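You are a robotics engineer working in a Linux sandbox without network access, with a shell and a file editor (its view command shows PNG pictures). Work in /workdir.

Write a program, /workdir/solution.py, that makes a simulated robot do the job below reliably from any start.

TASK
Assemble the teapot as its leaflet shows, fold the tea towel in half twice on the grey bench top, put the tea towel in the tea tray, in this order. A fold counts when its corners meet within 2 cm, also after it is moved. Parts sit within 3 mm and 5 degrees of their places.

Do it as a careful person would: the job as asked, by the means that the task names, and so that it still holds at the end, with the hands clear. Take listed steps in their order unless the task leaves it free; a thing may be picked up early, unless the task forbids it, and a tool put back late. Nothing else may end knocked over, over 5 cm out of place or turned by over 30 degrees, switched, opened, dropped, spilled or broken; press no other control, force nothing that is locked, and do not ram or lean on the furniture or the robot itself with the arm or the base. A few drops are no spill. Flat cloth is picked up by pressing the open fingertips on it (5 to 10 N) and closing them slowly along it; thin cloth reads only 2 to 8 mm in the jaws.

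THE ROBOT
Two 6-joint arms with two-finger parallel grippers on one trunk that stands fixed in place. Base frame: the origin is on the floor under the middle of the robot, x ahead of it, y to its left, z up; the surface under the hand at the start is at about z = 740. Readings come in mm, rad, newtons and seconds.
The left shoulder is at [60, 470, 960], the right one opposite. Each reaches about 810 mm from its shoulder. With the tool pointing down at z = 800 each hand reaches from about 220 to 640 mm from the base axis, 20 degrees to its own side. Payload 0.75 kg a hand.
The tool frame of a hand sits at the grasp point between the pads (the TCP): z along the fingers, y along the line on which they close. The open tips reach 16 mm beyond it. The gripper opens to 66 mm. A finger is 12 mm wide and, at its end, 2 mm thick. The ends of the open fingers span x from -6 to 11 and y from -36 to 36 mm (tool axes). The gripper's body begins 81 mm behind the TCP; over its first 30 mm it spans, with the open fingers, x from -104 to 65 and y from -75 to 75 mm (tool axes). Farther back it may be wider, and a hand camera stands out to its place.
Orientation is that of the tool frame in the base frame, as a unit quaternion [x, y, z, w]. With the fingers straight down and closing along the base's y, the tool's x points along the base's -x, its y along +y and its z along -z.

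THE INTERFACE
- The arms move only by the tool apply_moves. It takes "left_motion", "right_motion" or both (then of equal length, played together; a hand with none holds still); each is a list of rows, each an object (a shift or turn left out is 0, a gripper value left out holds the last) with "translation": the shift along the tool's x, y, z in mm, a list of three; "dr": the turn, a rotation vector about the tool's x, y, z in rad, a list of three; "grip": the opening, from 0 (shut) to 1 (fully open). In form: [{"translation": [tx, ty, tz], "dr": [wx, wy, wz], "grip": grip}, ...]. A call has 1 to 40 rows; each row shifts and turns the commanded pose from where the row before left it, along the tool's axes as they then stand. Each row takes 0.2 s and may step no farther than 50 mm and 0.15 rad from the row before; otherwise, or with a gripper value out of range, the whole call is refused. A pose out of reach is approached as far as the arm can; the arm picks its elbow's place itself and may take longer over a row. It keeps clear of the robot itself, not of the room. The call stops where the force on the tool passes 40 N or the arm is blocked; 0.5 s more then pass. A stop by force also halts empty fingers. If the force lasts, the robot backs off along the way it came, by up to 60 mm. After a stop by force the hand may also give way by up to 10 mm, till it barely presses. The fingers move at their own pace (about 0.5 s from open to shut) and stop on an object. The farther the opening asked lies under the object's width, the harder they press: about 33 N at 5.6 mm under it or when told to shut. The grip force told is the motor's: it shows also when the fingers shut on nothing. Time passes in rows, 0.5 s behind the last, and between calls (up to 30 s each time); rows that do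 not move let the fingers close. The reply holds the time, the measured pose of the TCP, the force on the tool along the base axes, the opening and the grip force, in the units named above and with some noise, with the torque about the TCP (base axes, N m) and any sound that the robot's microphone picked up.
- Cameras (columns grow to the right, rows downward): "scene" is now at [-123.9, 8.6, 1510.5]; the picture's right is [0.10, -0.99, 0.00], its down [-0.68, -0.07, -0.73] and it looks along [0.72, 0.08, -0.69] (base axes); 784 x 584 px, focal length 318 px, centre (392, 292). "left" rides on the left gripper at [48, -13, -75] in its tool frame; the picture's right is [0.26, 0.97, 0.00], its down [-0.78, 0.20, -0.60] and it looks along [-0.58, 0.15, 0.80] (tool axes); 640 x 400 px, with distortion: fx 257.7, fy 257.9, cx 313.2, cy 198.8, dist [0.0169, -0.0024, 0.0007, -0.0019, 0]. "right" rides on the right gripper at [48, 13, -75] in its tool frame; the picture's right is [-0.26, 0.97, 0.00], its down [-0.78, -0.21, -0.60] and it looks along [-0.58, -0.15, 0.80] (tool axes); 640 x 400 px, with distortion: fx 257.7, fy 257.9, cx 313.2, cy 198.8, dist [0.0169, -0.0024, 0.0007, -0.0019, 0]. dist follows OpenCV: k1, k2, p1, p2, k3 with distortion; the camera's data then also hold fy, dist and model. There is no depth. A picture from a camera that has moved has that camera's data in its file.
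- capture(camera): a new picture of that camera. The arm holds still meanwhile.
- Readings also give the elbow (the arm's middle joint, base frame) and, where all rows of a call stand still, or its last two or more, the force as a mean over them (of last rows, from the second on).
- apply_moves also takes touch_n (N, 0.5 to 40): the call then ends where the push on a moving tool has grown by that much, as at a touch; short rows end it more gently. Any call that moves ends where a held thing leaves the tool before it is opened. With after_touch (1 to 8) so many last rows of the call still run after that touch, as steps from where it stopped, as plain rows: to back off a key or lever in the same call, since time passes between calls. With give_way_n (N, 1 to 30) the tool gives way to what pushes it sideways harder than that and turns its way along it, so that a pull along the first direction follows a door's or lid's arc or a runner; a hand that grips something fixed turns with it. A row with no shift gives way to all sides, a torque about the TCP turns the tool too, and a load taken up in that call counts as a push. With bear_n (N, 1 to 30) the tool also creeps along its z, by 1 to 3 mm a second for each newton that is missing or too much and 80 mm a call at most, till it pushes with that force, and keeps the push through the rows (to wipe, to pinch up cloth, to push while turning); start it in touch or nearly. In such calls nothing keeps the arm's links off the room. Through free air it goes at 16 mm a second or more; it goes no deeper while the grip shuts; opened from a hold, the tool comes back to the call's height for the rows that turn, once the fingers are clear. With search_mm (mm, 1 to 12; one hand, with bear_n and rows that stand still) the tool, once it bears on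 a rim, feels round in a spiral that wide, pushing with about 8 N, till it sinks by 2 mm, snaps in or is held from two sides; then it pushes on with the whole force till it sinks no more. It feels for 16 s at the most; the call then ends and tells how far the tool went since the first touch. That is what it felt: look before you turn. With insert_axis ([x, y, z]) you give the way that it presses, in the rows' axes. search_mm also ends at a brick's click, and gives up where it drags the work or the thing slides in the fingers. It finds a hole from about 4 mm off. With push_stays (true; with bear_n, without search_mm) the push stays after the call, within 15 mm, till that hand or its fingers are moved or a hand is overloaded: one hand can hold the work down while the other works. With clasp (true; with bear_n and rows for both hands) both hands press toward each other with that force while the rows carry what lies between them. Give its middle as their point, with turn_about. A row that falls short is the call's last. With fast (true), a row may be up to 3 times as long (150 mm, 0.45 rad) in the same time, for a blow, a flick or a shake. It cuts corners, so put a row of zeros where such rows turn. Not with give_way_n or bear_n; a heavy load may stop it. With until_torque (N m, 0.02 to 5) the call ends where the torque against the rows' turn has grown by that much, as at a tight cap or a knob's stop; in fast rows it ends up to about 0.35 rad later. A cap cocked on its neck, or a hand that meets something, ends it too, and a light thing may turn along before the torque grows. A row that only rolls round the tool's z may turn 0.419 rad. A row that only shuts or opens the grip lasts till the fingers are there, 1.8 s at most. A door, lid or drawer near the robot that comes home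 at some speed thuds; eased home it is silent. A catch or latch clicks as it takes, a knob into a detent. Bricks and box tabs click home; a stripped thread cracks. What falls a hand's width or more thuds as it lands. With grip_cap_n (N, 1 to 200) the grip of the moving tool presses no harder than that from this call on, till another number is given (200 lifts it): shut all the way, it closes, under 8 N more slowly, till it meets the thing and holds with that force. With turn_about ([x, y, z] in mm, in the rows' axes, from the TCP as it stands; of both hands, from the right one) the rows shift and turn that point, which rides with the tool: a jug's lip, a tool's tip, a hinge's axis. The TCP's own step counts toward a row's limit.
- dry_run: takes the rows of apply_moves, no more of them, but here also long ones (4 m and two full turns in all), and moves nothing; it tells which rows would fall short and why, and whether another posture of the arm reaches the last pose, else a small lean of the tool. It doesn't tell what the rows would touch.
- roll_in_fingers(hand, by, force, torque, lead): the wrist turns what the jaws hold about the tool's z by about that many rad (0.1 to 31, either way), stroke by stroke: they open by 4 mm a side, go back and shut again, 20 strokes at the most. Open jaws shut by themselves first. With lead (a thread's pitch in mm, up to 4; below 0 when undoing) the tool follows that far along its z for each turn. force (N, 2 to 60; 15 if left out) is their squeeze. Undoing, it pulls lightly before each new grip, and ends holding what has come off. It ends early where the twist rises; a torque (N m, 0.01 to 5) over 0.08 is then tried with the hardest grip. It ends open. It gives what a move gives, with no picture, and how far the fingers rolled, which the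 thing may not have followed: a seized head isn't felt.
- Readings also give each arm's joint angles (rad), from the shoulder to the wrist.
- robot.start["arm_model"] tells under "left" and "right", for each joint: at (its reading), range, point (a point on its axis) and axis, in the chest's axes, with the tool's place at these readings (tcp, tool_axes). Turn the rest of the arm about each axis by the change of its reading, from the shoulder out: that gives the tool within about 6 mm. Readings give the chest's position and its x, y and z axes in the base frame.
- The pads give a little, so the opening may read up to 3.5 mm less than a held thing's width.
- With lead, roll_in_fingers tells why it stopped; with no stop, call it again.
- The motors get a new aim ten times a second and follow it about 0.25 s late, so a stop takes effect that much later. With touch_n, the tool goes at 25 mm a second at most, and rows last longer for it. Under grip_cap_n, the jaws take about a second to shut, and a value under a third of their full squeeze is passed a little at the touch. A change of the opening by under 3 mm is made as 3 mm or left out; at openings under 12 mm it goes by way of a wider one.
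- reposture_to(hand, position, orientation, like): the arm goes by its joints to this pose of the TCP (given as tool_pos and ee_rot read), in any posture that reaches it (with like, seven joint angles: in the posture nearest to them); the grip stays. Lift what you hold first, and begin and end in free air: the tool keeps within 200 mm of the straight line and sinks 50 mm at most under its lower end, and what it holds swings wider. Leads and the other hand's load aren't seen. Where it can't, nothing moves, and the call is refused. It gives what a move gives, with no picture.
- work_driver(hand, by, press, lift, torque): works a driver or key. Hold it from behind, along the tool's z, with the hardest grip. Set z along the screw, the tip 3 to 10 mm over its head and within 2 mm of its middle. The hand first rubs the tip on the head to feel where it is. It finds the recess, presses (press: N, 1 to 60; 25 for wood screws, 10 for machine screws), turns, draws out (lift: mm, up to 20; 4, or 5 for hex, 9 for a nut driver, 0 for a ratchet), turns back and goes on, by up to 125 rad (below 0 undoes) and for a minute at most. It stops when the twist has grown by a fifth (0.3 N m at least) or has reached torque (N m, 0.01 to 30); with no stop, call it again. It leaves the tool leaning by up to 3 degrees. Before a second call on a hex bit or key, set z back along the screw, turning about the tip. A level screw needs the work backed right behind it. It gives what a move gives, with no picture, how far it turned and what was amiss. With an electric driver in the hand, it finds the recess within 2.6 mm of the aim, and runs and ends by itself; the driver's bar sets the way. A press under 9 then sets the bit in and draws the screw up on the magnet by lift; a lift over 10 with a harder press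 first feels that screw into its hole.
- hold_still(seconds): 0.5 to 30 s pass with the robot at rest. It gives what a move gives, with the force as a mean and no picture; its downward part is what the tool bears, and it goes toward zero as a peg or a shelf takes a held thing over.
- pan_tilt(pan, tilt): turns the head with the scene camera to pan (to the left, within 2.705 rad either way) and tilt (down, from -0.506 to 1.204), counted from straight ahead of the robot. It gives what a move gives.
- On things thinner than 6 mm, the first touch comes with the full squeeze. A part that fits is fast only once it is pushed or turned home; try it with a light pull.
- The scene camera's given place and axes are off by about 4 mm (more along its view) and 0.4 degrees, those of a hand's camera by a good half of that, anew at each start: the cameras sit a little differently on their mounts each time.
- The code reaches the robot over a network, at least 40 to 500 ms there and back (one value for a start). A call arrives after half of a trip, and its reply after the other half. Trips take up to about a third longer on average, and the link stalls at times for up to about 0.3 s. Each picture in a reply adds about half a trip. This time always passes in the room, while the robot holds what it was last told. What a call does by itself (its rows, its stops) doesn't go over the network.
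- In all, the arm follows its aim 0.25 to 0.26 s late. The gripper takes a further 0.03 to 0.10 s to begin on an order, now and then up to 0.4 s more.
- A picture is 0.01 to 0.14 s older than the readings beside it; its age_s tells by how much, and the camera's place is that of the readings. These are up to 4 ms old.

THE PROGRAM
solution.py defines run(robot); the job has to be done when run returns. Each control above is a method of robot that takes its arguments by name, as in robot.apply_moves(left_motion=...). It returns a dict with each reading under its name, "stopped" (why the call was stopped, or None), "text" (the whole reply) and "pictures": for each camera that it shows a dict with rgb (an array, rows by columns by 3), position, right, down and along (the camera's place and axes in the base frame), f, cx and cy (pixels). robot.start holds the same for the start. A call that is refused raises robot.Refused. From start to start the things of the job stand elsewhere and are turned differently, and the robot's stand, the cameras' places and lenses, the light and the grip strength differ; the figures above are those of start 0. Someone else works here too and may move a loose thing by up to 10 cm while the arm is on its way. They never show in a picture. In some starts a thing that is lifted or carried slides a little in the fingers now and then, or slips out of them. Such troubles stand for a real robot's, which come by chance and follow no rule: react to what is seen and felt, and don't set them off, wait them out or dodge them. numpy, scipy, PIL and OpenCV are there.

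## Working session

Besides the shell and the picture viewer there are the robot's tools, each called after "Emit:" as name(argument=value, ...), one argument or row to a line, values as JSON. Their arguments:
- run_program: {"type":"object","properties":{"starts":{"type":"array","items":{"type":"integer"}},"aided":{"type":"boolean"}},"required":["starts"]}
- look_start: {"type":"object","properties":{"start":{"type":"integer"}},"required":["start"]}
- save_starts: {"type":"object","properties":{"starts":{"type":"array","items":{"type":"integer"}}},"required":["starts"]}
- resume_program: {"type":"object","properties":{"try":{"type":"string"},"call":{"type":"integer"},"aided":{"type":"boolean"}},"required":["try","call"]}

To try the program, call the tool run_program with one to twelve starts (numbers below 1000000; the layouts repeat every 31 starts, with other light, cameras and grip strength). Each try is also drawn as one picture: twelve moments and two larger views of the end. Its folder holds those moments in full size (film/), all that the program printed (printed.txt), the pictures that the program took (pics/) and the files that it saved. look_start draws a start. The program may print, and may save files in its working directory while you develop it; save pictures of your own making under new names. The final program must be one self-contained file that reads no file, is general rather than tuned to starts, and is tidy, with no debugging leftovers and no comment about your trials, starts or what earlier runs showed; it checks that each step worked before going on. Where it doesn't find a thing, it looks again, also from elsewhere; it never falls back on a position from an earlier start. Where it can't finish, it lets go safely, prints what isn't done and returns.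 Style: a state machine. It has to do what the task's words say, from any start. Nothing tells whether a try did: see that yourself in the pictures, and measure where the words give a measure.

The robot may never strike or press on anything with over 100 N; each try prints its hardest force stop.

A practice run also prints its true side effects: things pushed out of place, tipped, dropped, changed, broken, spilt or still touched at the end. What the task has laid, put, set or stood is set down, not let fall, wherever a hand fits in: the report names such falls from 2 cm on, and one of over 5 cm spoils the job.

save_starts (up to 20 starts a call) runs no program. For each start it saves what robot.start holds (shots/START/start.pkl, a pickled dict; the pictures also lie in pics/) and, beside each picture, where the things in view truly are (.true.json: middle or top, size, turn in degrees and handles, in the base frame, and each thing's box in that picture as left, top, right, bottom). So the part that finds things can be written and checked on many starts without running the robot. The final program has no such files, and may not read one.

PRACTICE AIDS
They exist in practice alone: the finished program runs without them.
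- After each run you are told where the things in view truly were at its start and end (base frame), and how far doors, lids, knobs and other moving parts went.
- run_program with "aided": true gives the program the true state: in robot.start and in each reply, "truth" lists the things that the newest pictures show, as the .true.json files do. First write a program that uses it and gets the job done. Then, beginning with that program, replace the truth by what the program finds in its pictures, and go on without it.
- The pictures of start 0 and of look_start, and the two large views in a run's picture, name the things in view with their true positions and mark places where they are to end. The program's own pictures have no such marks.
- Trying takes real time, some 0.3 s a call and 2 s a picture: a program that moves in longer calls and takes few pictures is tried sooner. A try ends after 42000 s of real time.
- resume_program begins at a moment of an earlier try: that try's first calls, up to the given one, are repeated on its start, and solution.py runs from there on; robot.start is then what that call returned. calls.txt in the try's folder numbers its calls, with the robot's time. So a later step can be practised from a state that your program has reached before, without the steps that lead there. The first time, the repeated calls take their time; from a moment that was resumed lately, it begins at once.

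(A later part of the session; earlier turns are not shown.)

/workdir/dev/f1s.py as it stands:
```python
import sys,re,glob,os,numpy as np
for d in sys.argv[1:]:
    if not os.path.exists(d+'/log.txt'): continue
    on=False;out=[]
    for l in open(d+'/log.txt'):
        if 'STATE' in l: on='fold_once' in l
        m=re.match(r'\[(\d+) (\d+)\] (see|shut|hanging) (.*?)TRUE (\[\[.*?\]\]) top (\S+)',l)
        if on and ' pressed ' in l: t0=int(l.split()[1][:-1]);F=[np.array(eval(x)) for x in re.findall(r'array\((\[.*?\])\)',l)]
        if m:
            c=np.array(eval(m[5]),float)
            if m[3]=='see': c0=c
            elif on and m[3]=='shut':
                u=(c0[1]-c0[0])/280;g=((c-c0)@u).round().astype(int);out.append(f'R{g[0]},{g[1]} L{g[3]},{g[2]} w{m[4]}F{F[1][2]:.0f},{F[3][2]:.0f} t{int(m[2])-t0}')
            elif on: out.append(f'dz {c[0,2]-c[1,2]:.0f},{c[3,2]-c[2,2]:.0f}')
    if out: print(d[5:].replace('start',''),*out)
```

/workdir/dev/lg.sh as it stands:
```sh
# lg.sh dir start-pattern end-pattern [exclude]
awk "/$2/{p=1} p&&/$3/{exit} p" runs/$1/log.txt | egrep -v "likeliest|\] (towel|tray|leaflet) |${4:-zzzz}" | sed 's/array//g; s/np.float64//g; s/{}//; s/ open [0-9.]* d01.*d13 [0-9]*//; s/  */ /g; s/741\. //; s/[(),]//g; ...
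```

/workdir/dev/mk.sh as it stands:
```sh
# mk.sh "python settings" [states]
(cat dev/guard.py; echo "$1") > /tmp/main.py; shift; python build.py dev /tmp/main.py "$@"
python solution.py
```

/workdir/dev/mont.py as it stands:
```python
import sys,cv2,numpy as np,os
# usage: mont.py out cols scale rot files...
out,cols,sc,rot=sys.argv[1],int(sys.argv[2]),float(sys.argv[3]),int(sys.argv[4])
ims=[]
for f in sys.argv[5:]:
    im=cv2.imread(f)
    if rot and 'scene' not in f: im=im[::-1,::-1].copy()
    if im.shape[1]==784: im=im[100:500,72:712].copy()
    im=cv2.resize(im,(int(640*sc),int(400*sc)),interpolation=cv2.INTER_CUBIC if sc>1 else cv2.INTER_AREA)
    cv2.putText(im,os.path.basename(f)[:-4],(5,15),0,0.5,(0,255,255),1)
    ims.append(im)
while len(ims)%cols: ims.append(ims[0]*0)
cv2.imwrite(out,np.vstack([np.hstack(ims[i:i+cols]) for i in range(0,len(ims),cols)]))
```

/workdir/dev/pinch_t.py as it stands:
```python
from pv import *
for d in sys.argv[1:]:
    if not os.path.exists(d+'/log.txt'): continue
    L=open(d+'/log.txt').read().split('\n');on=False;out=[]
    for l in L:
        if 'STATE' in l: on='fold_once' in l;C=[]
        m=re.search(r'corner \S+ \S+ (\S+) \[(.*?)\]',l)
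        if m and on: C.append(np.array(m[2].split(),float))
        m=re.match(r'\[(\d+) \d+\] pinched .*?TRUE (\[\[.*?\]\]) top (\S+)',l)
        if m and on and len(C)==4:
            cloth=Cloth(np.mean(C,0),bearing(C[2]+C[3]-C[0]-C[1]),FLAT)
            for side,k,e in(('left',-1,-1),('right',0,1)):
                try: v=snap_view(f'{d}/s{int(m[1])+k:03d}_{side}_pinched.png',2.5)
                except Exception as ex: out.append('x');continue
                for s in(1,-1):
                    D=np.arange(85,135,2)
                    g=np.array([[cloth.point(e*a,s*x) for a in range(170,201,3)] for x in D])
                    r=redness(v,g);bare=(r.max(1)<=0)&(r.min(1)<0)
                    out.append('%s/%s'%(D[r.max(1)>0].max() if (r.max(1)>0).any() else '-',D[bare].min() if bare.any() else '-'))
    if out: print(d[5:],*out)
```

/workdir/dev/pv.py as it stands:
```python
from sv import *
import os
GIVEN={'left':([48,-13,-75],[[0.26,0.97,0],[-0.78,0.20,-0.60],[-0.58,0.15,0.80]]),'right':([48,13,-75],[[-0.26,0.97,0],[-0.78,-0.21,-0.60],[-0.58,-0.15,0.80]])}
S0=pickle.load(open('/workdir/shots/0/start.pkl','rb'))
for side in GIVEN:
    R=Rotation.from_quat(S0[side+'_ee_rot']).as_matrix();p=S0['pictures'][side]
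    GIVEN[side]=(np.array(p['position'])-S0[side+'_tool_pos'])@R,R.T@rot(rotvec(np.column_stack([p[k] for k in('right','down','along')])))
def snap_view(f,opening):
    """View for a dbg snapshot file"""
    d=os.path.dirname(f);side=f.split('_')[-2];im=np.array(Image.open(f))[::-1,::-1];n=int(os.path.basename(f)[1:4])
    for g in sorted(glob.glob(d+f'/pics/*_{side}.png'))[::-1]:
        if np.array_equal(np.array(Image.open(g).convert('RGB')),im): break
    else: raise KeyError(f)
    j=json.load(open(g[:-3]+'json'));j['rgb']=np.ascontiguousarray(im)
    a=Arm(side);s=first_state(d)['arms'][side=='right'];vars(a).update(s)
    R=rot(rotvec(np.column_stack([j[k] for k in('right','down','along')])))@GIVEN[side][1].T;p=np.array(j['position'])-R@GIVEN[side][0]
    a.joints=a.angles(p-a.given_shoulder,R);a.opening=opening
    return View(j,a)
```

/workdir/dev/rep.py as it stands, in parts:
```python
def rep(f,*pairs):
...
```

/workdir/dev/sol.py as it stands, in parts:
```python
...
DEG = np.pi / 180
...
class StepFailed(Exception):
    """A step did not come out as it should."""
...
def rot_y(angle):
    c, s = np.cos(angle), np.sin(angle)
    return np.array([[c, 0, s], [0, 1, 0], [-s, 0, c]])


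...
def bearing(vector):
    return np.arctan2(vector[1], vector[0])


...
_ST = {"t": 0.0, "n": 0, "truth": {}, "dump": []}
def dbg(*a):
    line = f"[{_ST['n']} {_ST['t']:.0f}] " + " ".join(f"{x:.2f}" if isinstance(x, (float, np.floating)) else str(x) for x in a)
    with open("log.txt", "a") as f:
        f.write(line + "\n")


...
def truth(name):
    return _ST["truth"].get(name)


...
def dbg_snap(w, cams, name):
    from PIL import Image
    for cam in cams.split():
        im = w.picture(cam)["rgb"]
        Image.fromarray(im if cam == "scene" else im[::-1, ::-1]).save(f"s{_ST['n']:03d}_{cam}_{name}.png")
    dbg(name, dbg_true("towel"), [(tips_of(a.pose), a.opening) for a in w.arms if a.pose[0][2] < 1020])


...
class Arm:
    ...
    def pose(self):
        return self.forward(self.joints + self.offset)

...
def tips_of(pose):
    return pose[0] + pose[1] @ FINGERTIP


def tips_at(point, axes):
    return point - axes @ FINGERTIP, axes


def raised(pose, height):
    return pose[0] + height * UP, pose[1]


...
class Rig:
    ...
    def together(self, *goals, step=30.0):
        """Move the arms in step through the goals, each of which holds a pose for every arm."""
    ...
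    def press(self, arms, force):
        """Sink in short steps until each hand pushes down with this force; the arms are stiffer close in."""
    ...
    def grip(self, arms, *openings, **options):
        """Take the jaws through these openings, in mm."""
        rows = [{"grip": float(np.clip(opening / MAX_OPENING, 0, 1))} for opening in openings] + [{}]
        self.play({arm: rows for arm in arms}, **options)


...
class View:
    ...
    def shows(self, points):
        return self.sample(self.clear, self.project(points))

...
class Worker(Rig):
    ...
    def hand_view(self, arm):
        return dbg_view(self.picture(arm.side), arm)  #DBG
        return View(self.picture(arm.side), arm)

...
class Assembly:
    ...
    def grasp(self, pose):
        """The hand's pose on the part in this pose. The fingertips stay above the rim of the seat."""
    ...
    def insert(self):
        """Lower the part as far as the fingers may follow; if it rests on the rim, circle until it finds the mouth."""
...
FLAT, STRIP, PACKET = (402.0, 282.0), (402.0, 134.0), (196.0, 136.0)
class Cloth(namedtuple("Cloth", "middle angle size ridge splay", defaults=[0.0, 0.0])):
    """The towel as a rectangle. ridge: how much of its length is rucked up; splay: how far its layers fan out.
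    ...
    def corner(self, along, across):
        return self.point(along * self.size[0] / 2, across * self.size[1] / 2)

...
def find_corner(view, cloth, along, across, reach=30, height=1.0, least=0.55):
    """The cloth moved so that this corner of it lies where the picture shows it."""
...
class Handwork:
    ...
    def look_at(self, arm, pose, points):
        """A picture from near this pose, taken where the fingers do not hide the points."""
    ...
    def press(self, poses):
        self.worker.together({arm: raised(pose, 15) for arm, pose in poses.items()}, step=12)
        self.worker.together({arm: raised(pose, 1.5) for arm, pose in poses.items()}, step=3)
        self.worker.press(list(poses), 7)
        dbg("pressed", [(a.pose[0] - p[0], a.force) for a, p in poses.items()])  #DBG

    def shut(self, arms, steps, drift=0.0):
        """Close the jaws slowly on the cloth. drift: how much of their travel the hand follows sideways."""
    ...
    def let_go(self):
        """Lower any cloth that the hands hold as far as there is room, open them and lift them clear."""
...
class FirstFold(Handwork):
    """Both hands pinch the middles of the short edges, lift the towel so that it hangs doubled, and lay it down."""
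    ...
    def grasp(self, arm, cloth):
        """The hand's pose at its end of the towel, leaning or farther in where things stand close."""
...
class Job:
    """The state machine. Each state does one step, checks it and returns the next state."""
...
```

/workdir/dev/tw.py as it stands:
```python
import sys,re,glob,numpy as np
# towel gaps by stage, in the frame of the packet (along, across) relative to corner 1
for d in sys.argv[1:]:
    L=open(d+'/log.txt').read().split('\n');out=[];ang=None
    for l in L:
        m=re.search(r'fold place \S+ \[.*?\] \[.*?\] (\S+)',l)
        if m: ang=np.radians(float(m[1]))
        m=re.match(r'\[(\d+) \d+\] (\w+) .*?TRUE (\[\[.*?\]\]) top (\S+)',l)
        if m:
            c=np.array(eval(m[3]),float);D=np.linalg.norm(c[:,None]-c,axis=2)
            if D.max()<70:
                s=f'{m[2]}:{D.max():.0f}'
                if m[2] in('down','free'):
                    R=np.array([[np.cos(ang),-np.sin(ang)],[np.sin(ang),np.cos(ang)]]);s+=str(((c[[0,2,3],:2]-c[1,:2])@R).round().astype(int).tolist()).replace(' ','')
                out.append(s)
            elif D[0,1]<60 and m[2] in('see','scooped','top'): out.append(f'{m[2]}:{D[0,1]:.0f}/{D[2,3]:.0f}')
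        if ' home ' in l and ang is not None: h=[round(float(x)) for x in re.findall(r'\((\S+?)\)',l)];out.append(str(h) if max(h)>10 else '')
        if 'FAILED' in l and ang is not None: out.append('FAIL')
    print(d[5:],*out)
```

```bash
cd /workdir && python dev/f1s.py runs/04* runs/05* | cut -c1-150 | awk '{print}' | tail -75
```

```text
050_35 R25,-20 L24,-20 w[2.3, 3.8] F10,9 t10 dz 2,-3
050_36 R23,-20 L21,-21 w[3.2, 4.4] F10,13 t11 dz 3,-3
050_37 R25,-16 L26,-18 w[2.4, 1.9] F11,10 t8 dz 3,-3
050_40 R22,-19 L22,-23 w[3.4, 2.1] F8,9 t10 dz 2,-3
050_42 R27,-17 L26,-15 w[3.6, 2.2] F11,8 t11 dz 2,-1
050_44 R23,-20 L21,-21 w[2.3, 1.8] F8,10 t5 dz 2,-2
050_58 R25,-18 L20,-19 w[2.2, 2.2] F8,10 t6 dz 3,-3
055_31 R25,-18 L23,-18 w[2.4, 2.4] F11,9 t7 dz 2,-4
055_32 R21,-21 L22,-19 w[2.4, 2.2] F8,8 t5 dz 3,-3
055_33 R22,-21 L24,-17 w[2.3, 1.8] F11,12 t6 dz 2,-3
055_34 R23,-20 L22,-20 w[2.3, 4.7] F9,11 t11 dz 2,-4
055_38 R26,-18 L23,-19 w[2.5, 2.5] F14,7 t6 dz 2,-4
055_39 R23,-20 L24,-19 w[2.3, 2.3] F10,10 t7 dz 2,-5
055_40 R23,-20 L22,-19 w[2.4, 2.1] F8,9 t6 dz 2,-5
055_41 R23,-19 L26,-17 w[2.5, 2.0] F10,10 t7 dz 2,-3
055_45 R23,-21 L25,-20 w[3.9, 2.2] F11,9 t10 dz 2,-4
057_43 R24,-19 L24,-15 w[2.3, 2.0] F8,10 t5 dz 3,-2
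057_46 R23,-19 L23,-19 w[3.2, 4.4] F9,10 t12 dz 3,-4
057_47 R22,-20 L21,-22 w[2.5, 2.2] F8,9 t8 dz 2,-4
057_48 R24,-19 L27,-19 w[4.7, 2.2] F7,8 t10 dz 2,-3
057_49 R22,-20 L23,-19 w[4.5, 4.2] F9,9 t10 dz 2,-3
057_51 R28,-17 L24,-20 w[2.4, 2.1] F8,13 t7 dz 3,-1
057_52 R22,-19 L24,-18 w[2.6, 2.0] F13,7 t10 dz 3,-2
057_53 R24,-17 L22,-21 w[2.5, 7.4] F8,13 t16 dz 1,-3
057_54 R23,-19 L24,-20 w[4.6, 2.2] F8,8 t10 dz 2,-2
057_59 R23,-19 L22,-20 w[2.3, 2.3] F9,10 t4 dz 2,-3
057_60 R21,-22 L23,-20 w[2.8, 2.2] F8,8 t10 dz 2,-3
058_62 R24,-17 L21,-18 w[2.5, 2.0] F11,8 t10 dz 2,-3
058_66 R27,-18 L23,-22 w[4.0, 2.2] F8,12 t10 dz 2,-4
058_67 R25,-19 L24,-21 w[4.4, 2.1] F8,10 t10 dz 2,-4
058_68 R25,-16 L26,-19 w[2.2, 2.1] F9,10 t5 dz 3,-4
058_69 R28,-17 L22,-22 w[2.4, 2.4] F7,7 t5 dz 1,-2
058_73 R23,-20 L22,-21 w[2.2, 2.2] F8,10 t7 dz 1,-3
058_74 R26,-18 L25,-19 w[2.2, 1.9] F8,9 t8 dz 2,-3
058_76 R22,-20 L25,-19 w[2.3, 2.3] F7,8 t5 dz 2,-2
058_77 R23,-22 L27,-19 w[2.1, 2.4] F11,9 t12 dz 2,-3
058_78 R22,-20 L23,-19 w[2.2, 2.2] F10,8 t8 dz 2,-3
058_82 R26,-17 L17,-18 w[2.7, 2.1] F8,13 t12 dz 2,-2
058_90 R24,-19 L24,-18 w[2.1, 2.3] F10,8 t5 dz 2,-4
059_100 R22,-19 L23,-19 w[2.2, 2.5] F11,11 t5 dz 2,-4
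059_101 R23,-19 L23,-16 w[2.3, 2.1] F9,7 t9 dz 3,-2
059_104 R25,-18 L24,-19 w[2.2, 2.2] F8,10 t8 dz 2,-2
059_93 R22,-19 L22,-21 w[3.8, 4.4] F9,9 t12 dz 2,-3
059_94 R23,-19 L27,-15 w[2.2, 2.1] F9,8 t14 dz 2,-3
059_95 R24,-19 L22,-22 w[2.4, 2.4] F8,8 t7 dz 2,-3
059_96 R26,-17 L21,-21 w[2.4, 2.2] F8,9 t6 dz 2,-3
059_97 R25,-20 L25,-15 w[2.5, 2.5] F9,11 t13 dz 2,-2
059_98 R27,-15 L20,-20 w[2.9, 2.5] F8,8 t10 dz 2,-3
```

```bash
cd /workdir && cat build.py dev/guard.py; ls dev; cat dev/dbg.py 2>/dev/null | head -170
```

```text
import sys,glob
# build.py final | dev [main file]
mode=sys.argv[1];out=[]
files=sorted(glob.glob('src/*.py'))
for f in files:
    s=open(f).read()
    if mode=='final': s=''.join(l for l in s.splitlines(True) if '#DBG' not in l)
    out.append(s.rstrip('\n')+'\n')
    if mode!='final' and f.endswith('00_head.py'): out.append(open('dev/dbg.py').read())
if len(sys.argv)>3:
    import pickle,base64
    out.append('STATES=%r\n'%base64.b64encode(pickle.dumps([pickle.load(open(f,'rb')) for f in sys.argv[3:]])))
if len(sys.argv)>2: out.append(open(sys.argv[2]).read())
open('dev/sol.py' if mode=='lib' else 'solution.py','w').write('\n\n'.join(out))
_follow=Rig.follow
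def follow(self,paths,*a,**k):
    L,R=self.arms;n=len(next(iter(paths.values())));P={x:paths.get(x,[x.pose]*n) for x in self.arms}
    if len(self.bench.feet)==7 and self.bench.feet[LID][2]>800:
        g=[min(room(L,l,L.opening,hand_points(r,R.opening)),room(R,r,R.opening,hand_points(l,L.opening))) for l,r in zip(P[L],P[R]) if length(l[0]-r[0])<330]
        ob=self.bench.obstacles();o=min(room(x,p,x.opening,ob) for x in paths for p in paths[x])
        bad=[(x.side,i,x.inverse(p)/DEG) for x in paths for i,p in enumerate(paths[x]) if not x.reaches(p)]
        if g and min(g)<15 or o<10 or bad: dbg('   close',min(g+[99]),'obst',o,bad[-1:])
    r=_follow(self,paths,*a,**k)
    e={x.side:x.pose[0]-p[-1][0] for x,p in paths.items() if length(x.pose[0]-p[-1][0])>7 and p[-1][0][2]<1040}
    if e and not r: dbg('   off',e)
    return r
Rig.follow=follow
a2.py
asm.py
ba.pkl
ba.py
benches.pkl
benches.py
c1.py
c2.py
c3.py
c4.py
c5.py
c6.py
c7.py
c8.py
c9.py
cal_t.py
cal_u.py
cam.py
cl.py
cloth1.py
clr_t.py
col.py
crop.py
d1.py
dbg.py
errfit.py
f1.py
f1s.py
fal.py
fing1.py
fing2.py
fit_t.py
guard.py
h1.py
hand_t.py
hold_s.py
hold_t.py
hv.py
kin.py
kin2.py
kin3.py
kin4.py
last.sh
lay.py
lean_t.py
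lf.py
lg.sh
lib0.py
lib1.py
lint.py
log.txt
m1.py
m2.py
m3.py
m4.py
m5.py
m6.py
m7.py
m8.py
m9.py
mark.py
mark_t.py
mk.sh
mock.py
mont.py
opt.py
ov.py
pinch_t.py
plan_2.py
plan_3.py
plan_a.py
plan_f.py
plan_t.py
plot.py
prof.py
pv.py
r190.py
rel_t.py
rep.py
sc.py
scan_t.py
scv.py
seat_t.py
see.py
sheet.py
sol.py
src_057
src_059
src_062
src_063
st.py
st2.py
stiff.py
survey0.py
sv.py
t1.py
t2.py
tip.py
tw.py
tw2.py
tw3.py
under_t.py
vw.py
import pickle, time
np.set_printoptions(precision=1, suppress=True, linewidth=220)
_LOG = []
_ST = {"t": 0.0, "n": 0, "truth": {}, "dump": []}


def dbg(*a):
    line = f"[{_ST['n']} {_ST['t']:.0f}] " + " ".join(f"{x:.2f}" if isinstance(x, (float, np.floating)) else str(x) for x in a)
    with open("log.txt", "a") as f:
        f.write(line + "\n")


def dbg_reply(r, rows, options):
    x = [l for l in r["text"].split("\n") if not l.startswith(("t:", "left_", "right_", "chest", "head")) and "joints allow" not in l and "as much as was asked" not in l]
    if x:
        dbg("TEXT", x)


def truth(name):
    return _ST["truth"].get(name)


def dbg_true(name):
    name = name if isinstance(name, str) else name.name.split()[-1]
    t = truth(name)
    if t is None:
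        return ""
    if "own_corners" in t:
        c = np.array(t["own_corners"])
        d = lambda i, j: round(float(np.linalg.norm(c[i] - c[j])))
        return f"TRUE {c.astype(int).tolist()} top {t['top_z']} sides {length(np.array(t['corners']) - np.roll(t['corners'], 1, 0)).astype(int)} open {t['lies_open']} d01 {d(0,1)} d23 {d(2,3)} d03 {d(0,3)} d12 {d(1,2)} d02 {d(0,2)} d13 {d(1,3)} " + str({k: v for k, v in t.items() if k not in ('name', 'corners', 'own_corners', 'top_z', 'lies_open', 'centre')})
    return f"TRUE {t.get('centre', t.get('top'))} z {t.get('foot_top_z')} tilt {t.get('tilt')} yaw {t.get('yaw')}"


class Spy:
    def __init__(self, robot):
        self._r = robot
        self.start = robot.start
        self.Refused = robot.Refused
        self._note(robot.start)

    def _note(self, r):
        if r.get("t") is not None:
            _ST["t"] = r["t"]
        for t in r.get("truth") or []:
            _ST["truth"][t["name"].split()[-1] if t["name"] != "tea tray" else "teatray"] = t

    def __getattr__(self, name):
        def call(**k):
            r = getattr(self._r, name)(**k)
            _ST["n"] += 1
            self._note(r)
            return r
        return call


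def dbg_view(pic, arm):
    import sys
    with open("views.pkl", "ab") as f:
        pickle.dump(dict(n=_ST["n"], tag=sys._getframe(2).f_code.co_name, pic=pic, side=arm.side, q=arm.joints, w=arm.opening, offset=arm.offset, shoulder=arm.shoulder, stand=arm.stand, mount=arm.mount, truth=dict(_ST["truth"])), f)
    return View(pic, arm)


def dbg_state(w):
    b = w.bench
    s = dict(arms=[dict(vars(a)) for a in w.arms], scene=w.scene_error, feet={p.name: f for p, f in b.feet.items()}, rest={k: v for k, v in vars(b).items() if k not in ("feet", "fallen")})
    pickle.dump(s, open(f"state{_ST['n']}.pkl", "wb"))


def dbg_restore(w):
    import base64
    S = pickle.loads(base64.b64decode(STATES))
    s = min(S, key=lambda s: sum(length(a.joints - d["joints"]) for a, d in zip(w.arms, s["arms"])) + abs(s.get("t", _ST["t"]) - _ST["t"]) / 100)
    for a, d in zip(w.arms, s["arms"]):
        vars(a).update({k: d[k] for k in ("offset", "shoulder", "stand", "mount", "slack") if k in d})
    if "scene" in s:
        w.scene_error = s["scene"]
        w.bench.feet = {p: s["feet"][p.name] for p in PARTS}
        vars(w.bench).update(s["rest"])
    return s


def dbg_job(j, state):
    w = j.worker; b = w.bench
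    if state.__name__ in ("survey", "check_part", "hand_over", "seat_part", "pick_part", "next_part"): return
    s = dict(arms=[dict(vars(a)) for a in w.arms], scene=w.scene_error, feet={p.name: f for p, f in b.feet.items()}, rest={k: v for k, v in vars(b).items() if k not in ("feet", "fallen")},
             state=state.__name__, built=len(j.assembly.built), towel=j.towel and tuple(j.towel), goal=j.goal and tuple(j.goal), to_do=j.to_do, t=_ST["t"])
    pickle.dump(s, open(f"state{_ST['n']}.pkl", "wb"))


def dbg_run(robot):
    j = Job(Spy(robot))
    if robot.start["t"] > 5:
        s = dbg_restore(j.worker); j.assembly.built = PARTS[:s.get("built", 7)]; j.to_do = s.get("to_do", j.to_do[1:])
        j.towel, j.goal = [s.get(k) and Cloth(*s[k]) for k in ("towel", "goal")]
        j.on_failure = j.let_go_of_towel if len(j.assembly.built) == 7 else j.look_for_parts
        j.survey = getattr(j, globals().get("BEGIN") or s.get("state", "look_at_towel"))
    if globals().get("END"):
        r = j.reached
        def reached(n):
            r(n)
            if n <= END: raise KeyboardInterrupt
        j.reached = reached
    try:
        j.run()
    except KeyboardInterrupt:
        pass


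def dbg_corner(merit, best, cloth, along, across):
    t = truth("towel"); k = best.corner(along, across); near = ""
    if t:
        c = np.array(t["own_corners"]); near = ((c - k) @ rot_z(best.angle))[length(c - k) < 45].round(1).tolist()
    dbg("corner", along, across, merit, k, "moved", (k - cloth.corner(along, across))[:2], (best.angle - cloth.angle) / DEG, "true-seen", near)


def dbg_snap(w, cams, name):
    from PIL import Image
    for cam in cams.split():
        im = w.picture(cam)["rgb"]
        Image.fromarray(im if cam == "scene" else im[::-1, ::-1]).save(f"s{_ST['n']:03d}_{cam}_{name}.png")
    dbg(name, dbg_true("towel"), [(tips_of(a.pose), a.opening) for a in w.arms if a.pose[0][2] < 1020])


def dbg_variant(n):
    import os, re
    m = re.search(r"start(\d+)", os.getcwd())
    k = int(m[1]) if m else int.from_bytes(os.urandom(1))
    if m: dbg("VARIANT", k % n, os.getcwd())
    return k % n
```

```bash
cd /workdir && egrep " cal | touch | mount " runs/065_start129/log.txt | cut -c1-420; sed -n 368,376p runs/065_start129/calls.txt | cut -c1-250; cat runs/063_start197/printed.txt | head; grep -n "stopped" runs/063_start197/calls.txt | head
```

```text
[17 58] mount left [-1.7  0.8  1.5 -0.4  0.3  0.4] 0.07
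[30 98] mount right [ 0.9  0.4 -1.   0.9  0.2  0.4] 0.05
[37 124] touch left [320.  -43.8 741. ] [ 3.4 -3.5  4. ] [-2.7  7.   9.9]
[45 140] touch left [470.  136.2 741. ] [ 1.5 -1.5  2.8] [-2.7  1.5  8.9]
[53 156] touch left [320.  136.2 741. ] [ 0.3 -1.5  2.4] [-1.8  2.1 11.1]
[60 169] touch left [410.   46.2 741. ] [ 4.8 -4.3  3.3] [-3.9  5.9  8.5]
[69 195] touch right [320.   46.2 741. ] [0.6 1.1 1.2] [-2.3 -4.1  8.4]
[77 214] touch right [ 590.  -493.8  740. ] [-0.7 -0.   0.4] [-9.3 -0.2 10.3]
[85 230] touch right [ 290.  -493.8  740. ] [-1.   0.1  0.4] [-1.7  0.4 10.6]
[95 250] touch right [ 500.  -133.8  741. ] [4.7 2.4 1. ] [-3.4 -2.7 10. ]
[97 258] cal [(array([ 0.3,  0.2, -0.4, -0.7,  1.2,  2.3]), array([ 2.6, -0.3, -1. ]), array([ 0.1, -0.1,  0. ])), (array([-0.1, -0. , -0.3,  0.3, -1. ,  3.3]), array([-4. , -0.1, -0.5]), array([0. , 0.1, 0. ]))] [ 0.   0.1  0.  -0.1 -0.   0.   0.   0.1]
368 878.6 s apply_moves
369 880.1 s apply_moves
370 881.7 s apply_moves
371 883.2 s apply_moves
372 884.9 s apply_moves
373 890.5 s apply_moves
374 896.7 s apply_moves
375 898.5 s apply_moves
376 900.5 s apply_moves
go_to_part: the strainer is not where it was
All done.
```

```bash
cd /workdir && cat > dev/x1.py <<'E'
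PLAN=[(10,0),(7,0),(10,0),(7,1.5),(7,-1.5),(10,0)]
_reply=dbg_reply
def dbg_reply(r,rows,o):
    _ST['r']=r;_reply(r,rows,o)
def corners(): return np.array(truth('towel')['own_corners'])
def exp(self, cloth):
    worker, arms = self.worker, self.worker.arms
    for force,slant in PLAN:
        worker.grip(arms, self.GAP, grip_cap_n=200)
        middles = []
        for arm in arms:
            cs = [cloth.corner(-arm.sign, side) for side in (1, -1)]
            view = self.look_at(arm, raised(self.grasp(arm, cloth), 120), cs)
            middles.append(np.mean([find_corner(view, cloth, -arm.sign, side).corner(-arm.sign, side) for side in (1, -1)], axis=0))
        cloth = Cloth(np.mean(middles, axis=0), bearing(middles[1] - middles[0]), FLAT)
        grasps = {arm: self.grasp(arm, cloth) for arm in arms}
        grasps = {a: tips_at(tips_of(p), rot_y(slant*DEG)@p[1]) for a,p in grasps.items()}
        c0=corners()
        worker.together({arm: raised(grasps[arm], 60) for arm in arms}, step=20)
        worker.together({arm: raised(pose, 15) for arm, pose in grasps.items()}, step=12)
        worker.together({arm: raised(pose, 1.5) for arm, pose in grasps.items()}, step=3)
        f0=[(a.force[2],100*_ST['r'][a.side+'_moment'][1]) for a in arms]
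        worker.press(list(grasps), force)
        f1=[(a.force[2],100*_ST['r'][a.side+'_moment'][1], a.pose[1][2,1]/DEG) for a in arms]
        self.shut(arms,15)
        dbg_snap(worker, "left", "pinched")
        g=((corners()-c0)@cloth.across).round()
        dbg("RES",force,slant,g[[0,1,3,2]],[a.opening for a in arms],np.ravel(f0),np.ravel(f1),np.array([a.force[2] for a in arms]))
        self.let_go()
    raise KeyboardInterrupt
FirstFold.run=exp
E
sh dev/mk.sh "$(cat dev/x1.py)" runs/065_start129/state358.pkl
```

```text
(no output)
```

Emit:
resume_program(
  try="065_start129",
  call=358,
  aided=true,
)

```text
start 129: the program ran to its end; ended at 1100 s after 118 calls; force stops 0; side effects: none; picture: runs/066_start129/film.png
truly, at the start (base frame, mm): teapot warmer base middle [507.0, 274.0, 746.0], turned -96.0 degrees; candle dish middle [695.0, -496.0, 746.0], turned 96.0 degrees; tealight middle [613.0, -166.0, 748.0], turned 168.0 degrees; warmer ring middle [595.0, 458.0, 762.0], turned -136.0 degrees; enamel teapot middle [345.0, 362.0, 786.0], turned -90.0 degrees; tea strainer middle [468.0, 505.0, 773.0], turned -9.0 degrees; teapot lid middle [573.0, -337.0, 756.0], turned -87.0 degrees; tea towel middle [407.0, -5.0, 741.0], its own corners [[271.0, -213.0, 753.0], [550.0, -204.0, 741.0], [538.0, 197.0, 741.0], [257.0, 185.0, 743.0]], 100% lying open; grey bench top top [600.0, 0.0, 740.0], turned -90.0 degrees; tray top [373.0, -316.0, 746.0], turned -91.0 degrees; tea tray middle [373.0, -316.0, 749.0], turned -91.0 degrees
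truly, at the end (base frame, mm): teapot warmer base middle [507.0, 274.0, 746.0], turned -96.0 degrees; warmer ring middle [507.0, 275.0, 768.0], turned -158.0 degrees; enamel teapot middle [508.0, 273.0, 831.0], turned 180.0 degrees; tea strainer middle [508.0, 274.0, 855.0], turned -38.0 degrees; tea towel middle [416.0, -8.0, 741.0], its own corners [[291.0, -214.0, 753.0], [563.0, -199.0, 741.0], [534.0, 194.0, 741.0], [264.0, 171.0, 744.0]], 98% lying open; grey bench top top [600.0, 0.0, 740.0], turned -90.0 degrees; tray top [373.0, -316.0, 746.0], turned -91.0 degrees; tea tray middle [373.0, -316.0, 749.0], turned -91.0 degrees; teapot leaflet middle [761.0, 112.0, 873.0], turned -87.0 degrees
```

```bash
cd /workdir && egrep "RES|TEXT|FAIL" runs/066_start129/log.txt | cut -c1-220; python dev/mont.py /tmp/m.png 3 0.5 0 runs/066_start129/*pinched.png
```

```text
[15 886] TEXT ['stopped in row 13 (left hand): the held thing left the tool; the commanded pose is now the measured one']
[17 887] RES 10 0 [ 25. -18.  23. -20.] [2.5, 2.5] [ 1.6  9.   1.7 10. ] [10.2 26.  -0.  12.7 33.  -0.4] [6.6 5.4]
[36 927] RES 7 0 [ 22. -18.  18. -17.] [2.5, 2.5] [1.5 4.  1.3 7. ] [ 7.3 20.   0.   7.  19.  -0.3] [9.6 8.7]
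[57 968] RES 10 0 [ 23. -20.  22. -16.] [2.5, 2.5] [1.9 5.  1.7 9. ] [11.4 25.  -0.  11.7 24.  -0.2] [ 8.9 12.6]
[74 1004] TEXT ['stopped in row 13 (right hand): the held thing left the tool; the commanded pose is now the measured one']
[76 1005] RES 7 1.50 [ 24. -15.  14. -19.] [2.2, 2.2] [1.7 4.  2.2 5. ] [  7.9  -9.   -1.5   8.5 -11.    1.1] [5.7 3.4]
[93 1043] TEXT ['stopped in row 13 (left hand): the held thing left the tool; the commanded pose is now the measured one']
[95 1045] RES 7 -1.50 [ 20. -14.  19. -15.] [2.5, 2.5] [ 2.9 14.   1.7  4. ] [ 7.8 30.   1.6  9.6 27.  -1.3] [4.9 3.1]
[113 1081] TEXT ['stopped in row 14 (right hand): the held thing left the tool; the commanded pose is now the measured one']
[115 1087] RES 10 0 [ 19. -14.  21. -11.] [7.8, 2.5] [2.8 3.  0.6 8. ] [13.  36.   0.3 11.  29.  -0.3] [6.4 2.2]
```

```bash
cd /workdir && egrep -n "TEXT|FAILED" runs/065_start129/log.txt | cut -c1-150 | head; sed -i 's/range(170,201,3)/range(125,141,3)/; s/np.arange(85,135,2)/np.arange(85,145,2)/' dev/pinch_t.py; python dev/pinch_t.py runs/06[0-6]*
```

```text
206:[373 890] TEXT ['stopped in row 8 (left hand): the held thing left the tool; the commanded pose is now the measured one']
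208:[374 897] FAILED the tea towel is not in the fingers 
273:[482 1183] FAILED the right hand does not get both layers 
320:[562 1388] FAILED the right hand does not get both layers 
347:[595 1473] TEXT ['stopped in row 11 (left hand): the held thing left the tool; the commanded pose is now the measured one']
061_start106 -/115 111/87 -/125 117/85
061_start107 -/125 113/85 -/127 117/119
061_start112 -/119 111/- -/129 119/91
062_start112 -/119 115/85 -/131 117/87
062_start117 -/131 107/85 -/137 117/85
062_start118 -/125 111/85 -/135 117/87
062_start119 -/127 107/85 -/125 117/87
062_start120 -/121 107/87 -/133 119/85
062_start121 -/123 101/85 -/131 117/85
062_start122 -/127 103/87 -/127 117/87
062_start123 -/123 111/85 -/127 119/85
062_start124 -/123 113/87 -/133 117/119
062_start125 -/123 113/85 -/121 119/85
062_start126 -/123 111/85 -/133 115/91
062_start135 -/129 107/91 -/127 117/85
064_start190 -/135 -/95 -/125 117/87
064_start191 -/121 117/85 -/119 117/85
064_start197 -/131 107/89 -/123 115/117
065_start129 -/129 103/95 -/121 115/85
065_start146 -/127 113/85 -/125 117/85
066_start129 x x
```

```bash
cd /workdir && cat > dev/x2.py <<'E'
def exp(self):
    w=self.worker
    dbg_snap(w,"scene left right","pinched")
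    for h in (20,20,125):
        w.together({a:raised(a.pose,h) for a in w.arms},step=10)
        dbg_snap(w,"scene left right","up")
    raise KeyboardInterrupt
Job.exp=exp;BEGIN='exp'
E
sh dev/mk.sh "$(cat dev/x2.py)" runs/065_start129/state381.pkl
```

```text
(no output)
```

Emit:
resume_program(
  try="065_start129",
  call=397,
  aided=true,
)

```text
start 129: the program ran to its end; ended at 980 s after 15 calls; force stops 0; side effects: tt towel is still touched; picture: runs/067_start129/film.png
truly, at the start (base frame, mm): teapot warmer base middle [507.0, 274.0, 746.0], turned -96.0 degrees; candle dish middle [695.0, -496.0, 746.0], turned 96.0 degrees; tealight middle [613.0, -166.0, 748.0], turned 168.0 degrees; warmer ring middle [595.0, 458.0, 762.0], turned -136.0 degrees; enamel teapot middle [345.0, 362.0, 786.0], turned -90.0 degrees; tea strainer middle [468.0, 505.0, 773.0], turned -9.0 degrees; teapot lid middle [573.0, -337.0, 756.0], turned -87.0 degrees; tea towel middle [407.0, -5.0, 741.0], its own corners [[271.0, -213.0, 753.0], [550.0, -204.0, 741.0], [538.0, 197.0, 741.0], [257.0, 185.0, 743.0]], 100% lying open; grey bench top top [600.0, 0.0, 740.0], turned -90.0 degrees; tray top [373.0, -316.0, 746.0], turned -91.0 degrees; tea tray middle [373.0, -316.0, 749.0], turned -91.0 degrees
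truly, at the end (base frame, mm): teapot warmer base middle [507.0, 274.0, 746.0], turned -96.0 degrees; warmer ring middle [507.0, 275.0, 768.0], turned -158.0 degrees; enamel teapot middle [508.0, 273.0, 831.0], turned 180.0 degrees; tea strainer middle [508.0, 274.0, 855.0], turned -38.0 degrees; teapot lid middle [507.0, 274.0, 897.0], turned -14.0 degrees; tea towel middle [406.0, -5.0, 841.0], its own corners [[405.0, -209.0, 774.0], [412.0, -207.0, 771.0], [406.0, 195.0, 778.0], [393.0, 188.0, 798.0]], 12% lying open; grey bench top top [600.0, 0.0, 740.0], turned -90.0 degrees; tray top [373.0, -316.0, 746.0], turned -91.0 degrees; tea tray middle [373.0, -316.0, 749.0], turned -91.0 degrees; teapot leaflet middle [761.0, 112.0, 873.0], turned -87.0 degrees
```

```bash
cd /workdir && python dev/mont.py /tmp/m.png 3 0.62 0 runs/067_start129/s*.png; sh dev/lg.sh 067_start129 pinched zzz
```

```text
3 pinched TRUE [[299 -214 748] [537 -204 741] [521 198 741] [311 185 744]] top 759 sides [402 210 399 238] [[403 175 742] 2.5 [ 417 -194 743] 2.2]
4 off {'right': [ -4.9 -3.4 -12.7]}
7 up TRUE [[295 -214 745] [534 -206 741] [519 196 741] [311 185 744]] top 774 sides [402 208 399 239] [[402 176 758] 2.5 [ 412 -198  750] 1.9]
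11 up TRUE [[298 -214 742] [528 -206 741] [512 196 741] [320 186 744]] top 793 sides [402 192 400 230] [[401 176 777] 2.5 [ 410 -198 769] 1.9]
15 up TRUE [[405 -209 774] [413 -207 771] [406 195 778] [393 188 798]] top 917 sides [402 103 410 8] [[400 177 901] 2.5 [ 411 -197 897] 1.9]
```

View /tmp/m.png

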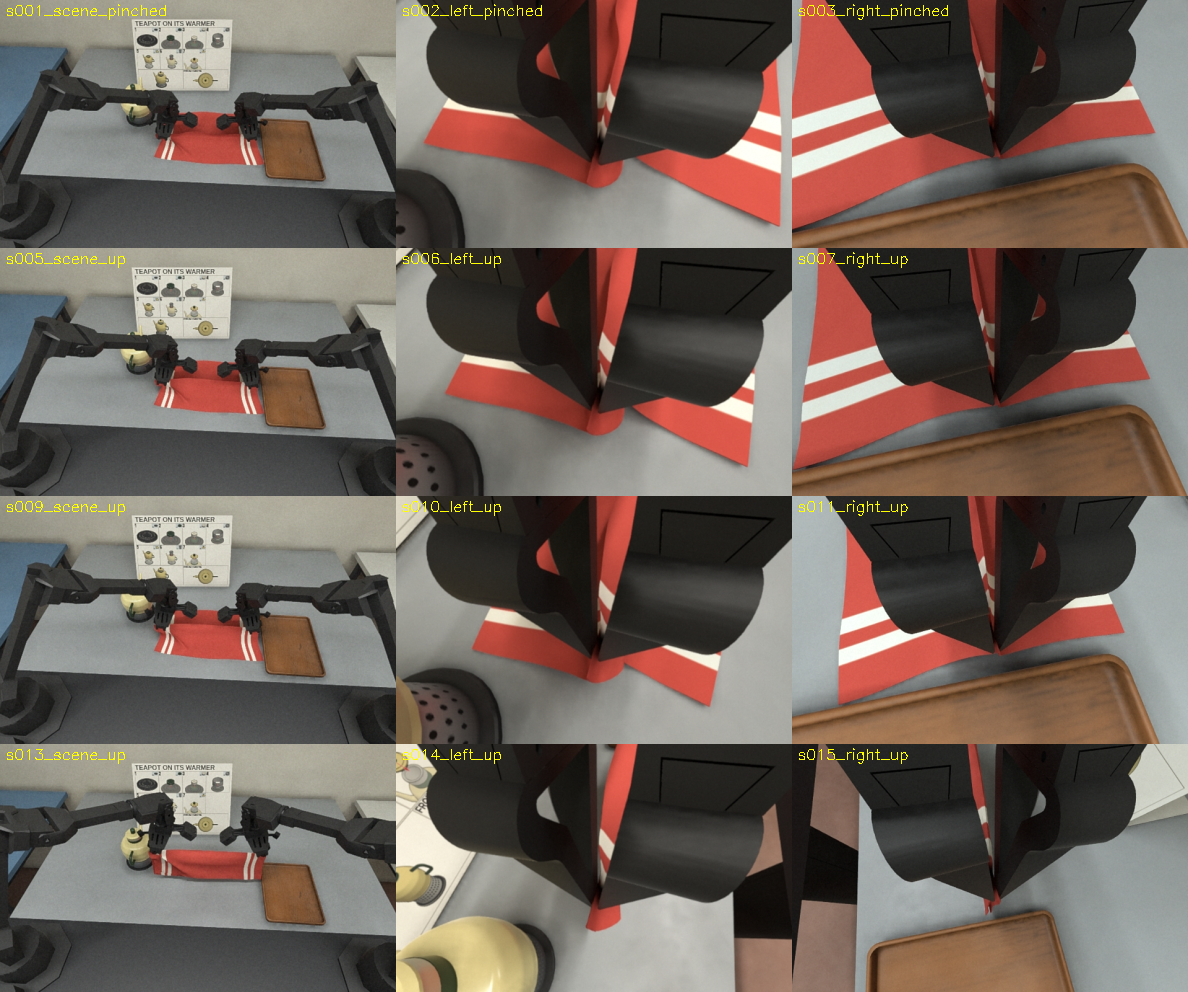

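```bash
cd /workdir && cat dev/rep.py && cat > /tmp/e.py <<'E'
import sys;sys.path.insert(0,'dev')
from rep import rep
rep('85','''    def run(self, cloth):
        worker, arms = self.worker, self.worker.arms
''','''    @staticmethod
    def middle_of_end(view, cloth, **options):
        """Halfway between the two corners that a hand's picture shows."""
        corners = [(-view.arm.sign, side) for side in (1, -1)]
        return np.mean([find_corner(view, cloth, *corner, **options).corner(*corner) for corner in corners], axis=0)

    def check_even(self, cloth):
        """See that the jaws have gathered as much of the one half as of the other."""
        for arm in self.worker.arms:
            middle = self.middle_of_end(self.worker.hand_view(arm), cloth._replace(size=(FLAT[0], 225)), least=0.3)
            dbg("even", (middle - tips_of(arm.pose)) @ cloth.across)  #DBG
            if abs((middle - tips_of(arm.pose)) @ cloth.across) > 8:
                raise StepFailed(f"the {arm.side} hand has not pinched the tea towel at its middle")

    def run(self, cloth):
        worker, arms = self.worker, self.worker.arms
''','''            view = self.look_at(arm, raised(self.grasp(arm, cloth), 120), corners)
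            middles.append(np.mean([find_corner(view, cloth, -arm.sign, side).corner(-arm.sign, side)
                                    for side in (1, -1)], axis=0))
''','''            middles.append(self.middle_of_end(self.look_at(arm, raised(self.grasp(arm, cloth), 120), corners), cloth))
''','''        dbg_snap(worker, "left right", "pinched")  #DBG
        worker.together({arm: raised(grasps[arm], self.LIFT)''','''        worker.together({arm: raised(grasps[arm], 30) for arm in arms}, step=10)
        dbg_snap(worker, "left right", "pinched")  #DBG
        self.check_even(cloth)
        worker.together({arm: raised(grasps[arm], self.LIFT)''')
E
python /tmp/e.py && sh dev/mk.sh "" && grep -h " bite " runs/06[45]*/log.txt; python dev/tw.py runs/06[45]*; python -c "
for l in (16,17,18,19,20,21,23,0,1,2,3,4): print(l+31*7,end=' ')"
```

```text
def rep(f,*pairs):
    f='/workdir/'+(f if '/' in f else __import__('glob').glob(f'/workdir/src/{f}*')[0][9:]);s=open(f).read()
    for a,b in zip(pairs[::2],pairs[1::2]):
        if '...' in a and a not in s:
            x,y=a.split('...');assert s.count(x)==1,(x,s.count(x));i=s.index(x);j=s.index(y,i+len(x)) if y else len(s);s=s[:i]+b+s[j:]
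        else:
            assert s.count(a)==1,(a,s.count(a));s=s.replace(a,b)
    open(f,'w').write(s)
[448 1109] bite [41.9 43.3 17. ]
[461 1138] bite [44.  46.2 17.6]
[474 1168] bite [42.8 48.2 17.1]
[527 1312] bite (36, 33)
[540 1341] bite [44.6 27.1 16.8]
[554 1373] bite [41.5 31.5 17.3]
[604 1503] bite (36, 33)
[382 866] bite [38.  34.4 16. ]
064_start190 see:8/10 see:7/11 scooped:6/7 top:7/9 down:50[[6,-4],[-12,1],[-8,1]] low:50 open:25 free:10[[6,-4],[3,-9],[5,-9]] see:10 see:11 shut:9 pinched:9 lifted:8 towing:13 towed:12 loose:10 see:10 [37, 15, 7, 13] see:10 [20, 28, 38, 22]
064_start191 see:7/10 see:8/10 see:7/10 scooped:7/11 top:7/12 down:44[[7,-2],[-12,-2],[-7,-2]] low:45 open:24 free:11[[7,-2],[2,-10],[3,-11]] see:11 see:11 see:11 shut:10 pinched:10 lifted:10 towing:8 towed:9 loose:8 see:8 [3, 16, 41, 11] see:9 [30, 31, 35, 31]
064_start197 see:7/12 see:7/12 scooped:7/9 top:7/10 down:37[[7,-2],[-10,-5],[-8,-2]] low:37 open:14 free:9[[6,-3],[-2,-8],[-2,-8]] see:9 see:10 shut:11 pinched:11 lifted:12 towing:18 towed:17 loose:15 see:15 [19, 11, 24, 14]
065_start128
065_start129 see:4/19 see:4/17 scooped:4/40 scooped:4/45 scooped:4/35 FAIL see:4/36 see:4/36 scooped:5/42 scooped:4/40 scooped:4/45 FAIL see:4/44 see:4/43 scooped:4/26 top:4/27 down:68[[2,-2],[-3,21],[-12,45]] low:68 open:57 free:35[[2,-2],[12,5],[24,25]] see:35 see:35 shut:37 pinched:37 lifted:36 towing:37 towed:38 loose:38 see:38 [-2, 22, 46, 6] see:38 [30, 32, 32, 24]
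065_start146 see:7/11 see:7/12 scooped:8/8 top:8/10 down:44[[8,-1],[-10,2],[-5,2]] low:44 open:24 free:9[[8,-1],[6,-5],[7,-5]] see:9 see:9 shut:10 pinched:10 lifted:9 towing:6 towed:7 loose:7 see:7 [9, 21, 37, 10] see:8 [31, 34, 32, 30]
233 234 235 236 237 238 240 217 218 219 220 221 
```

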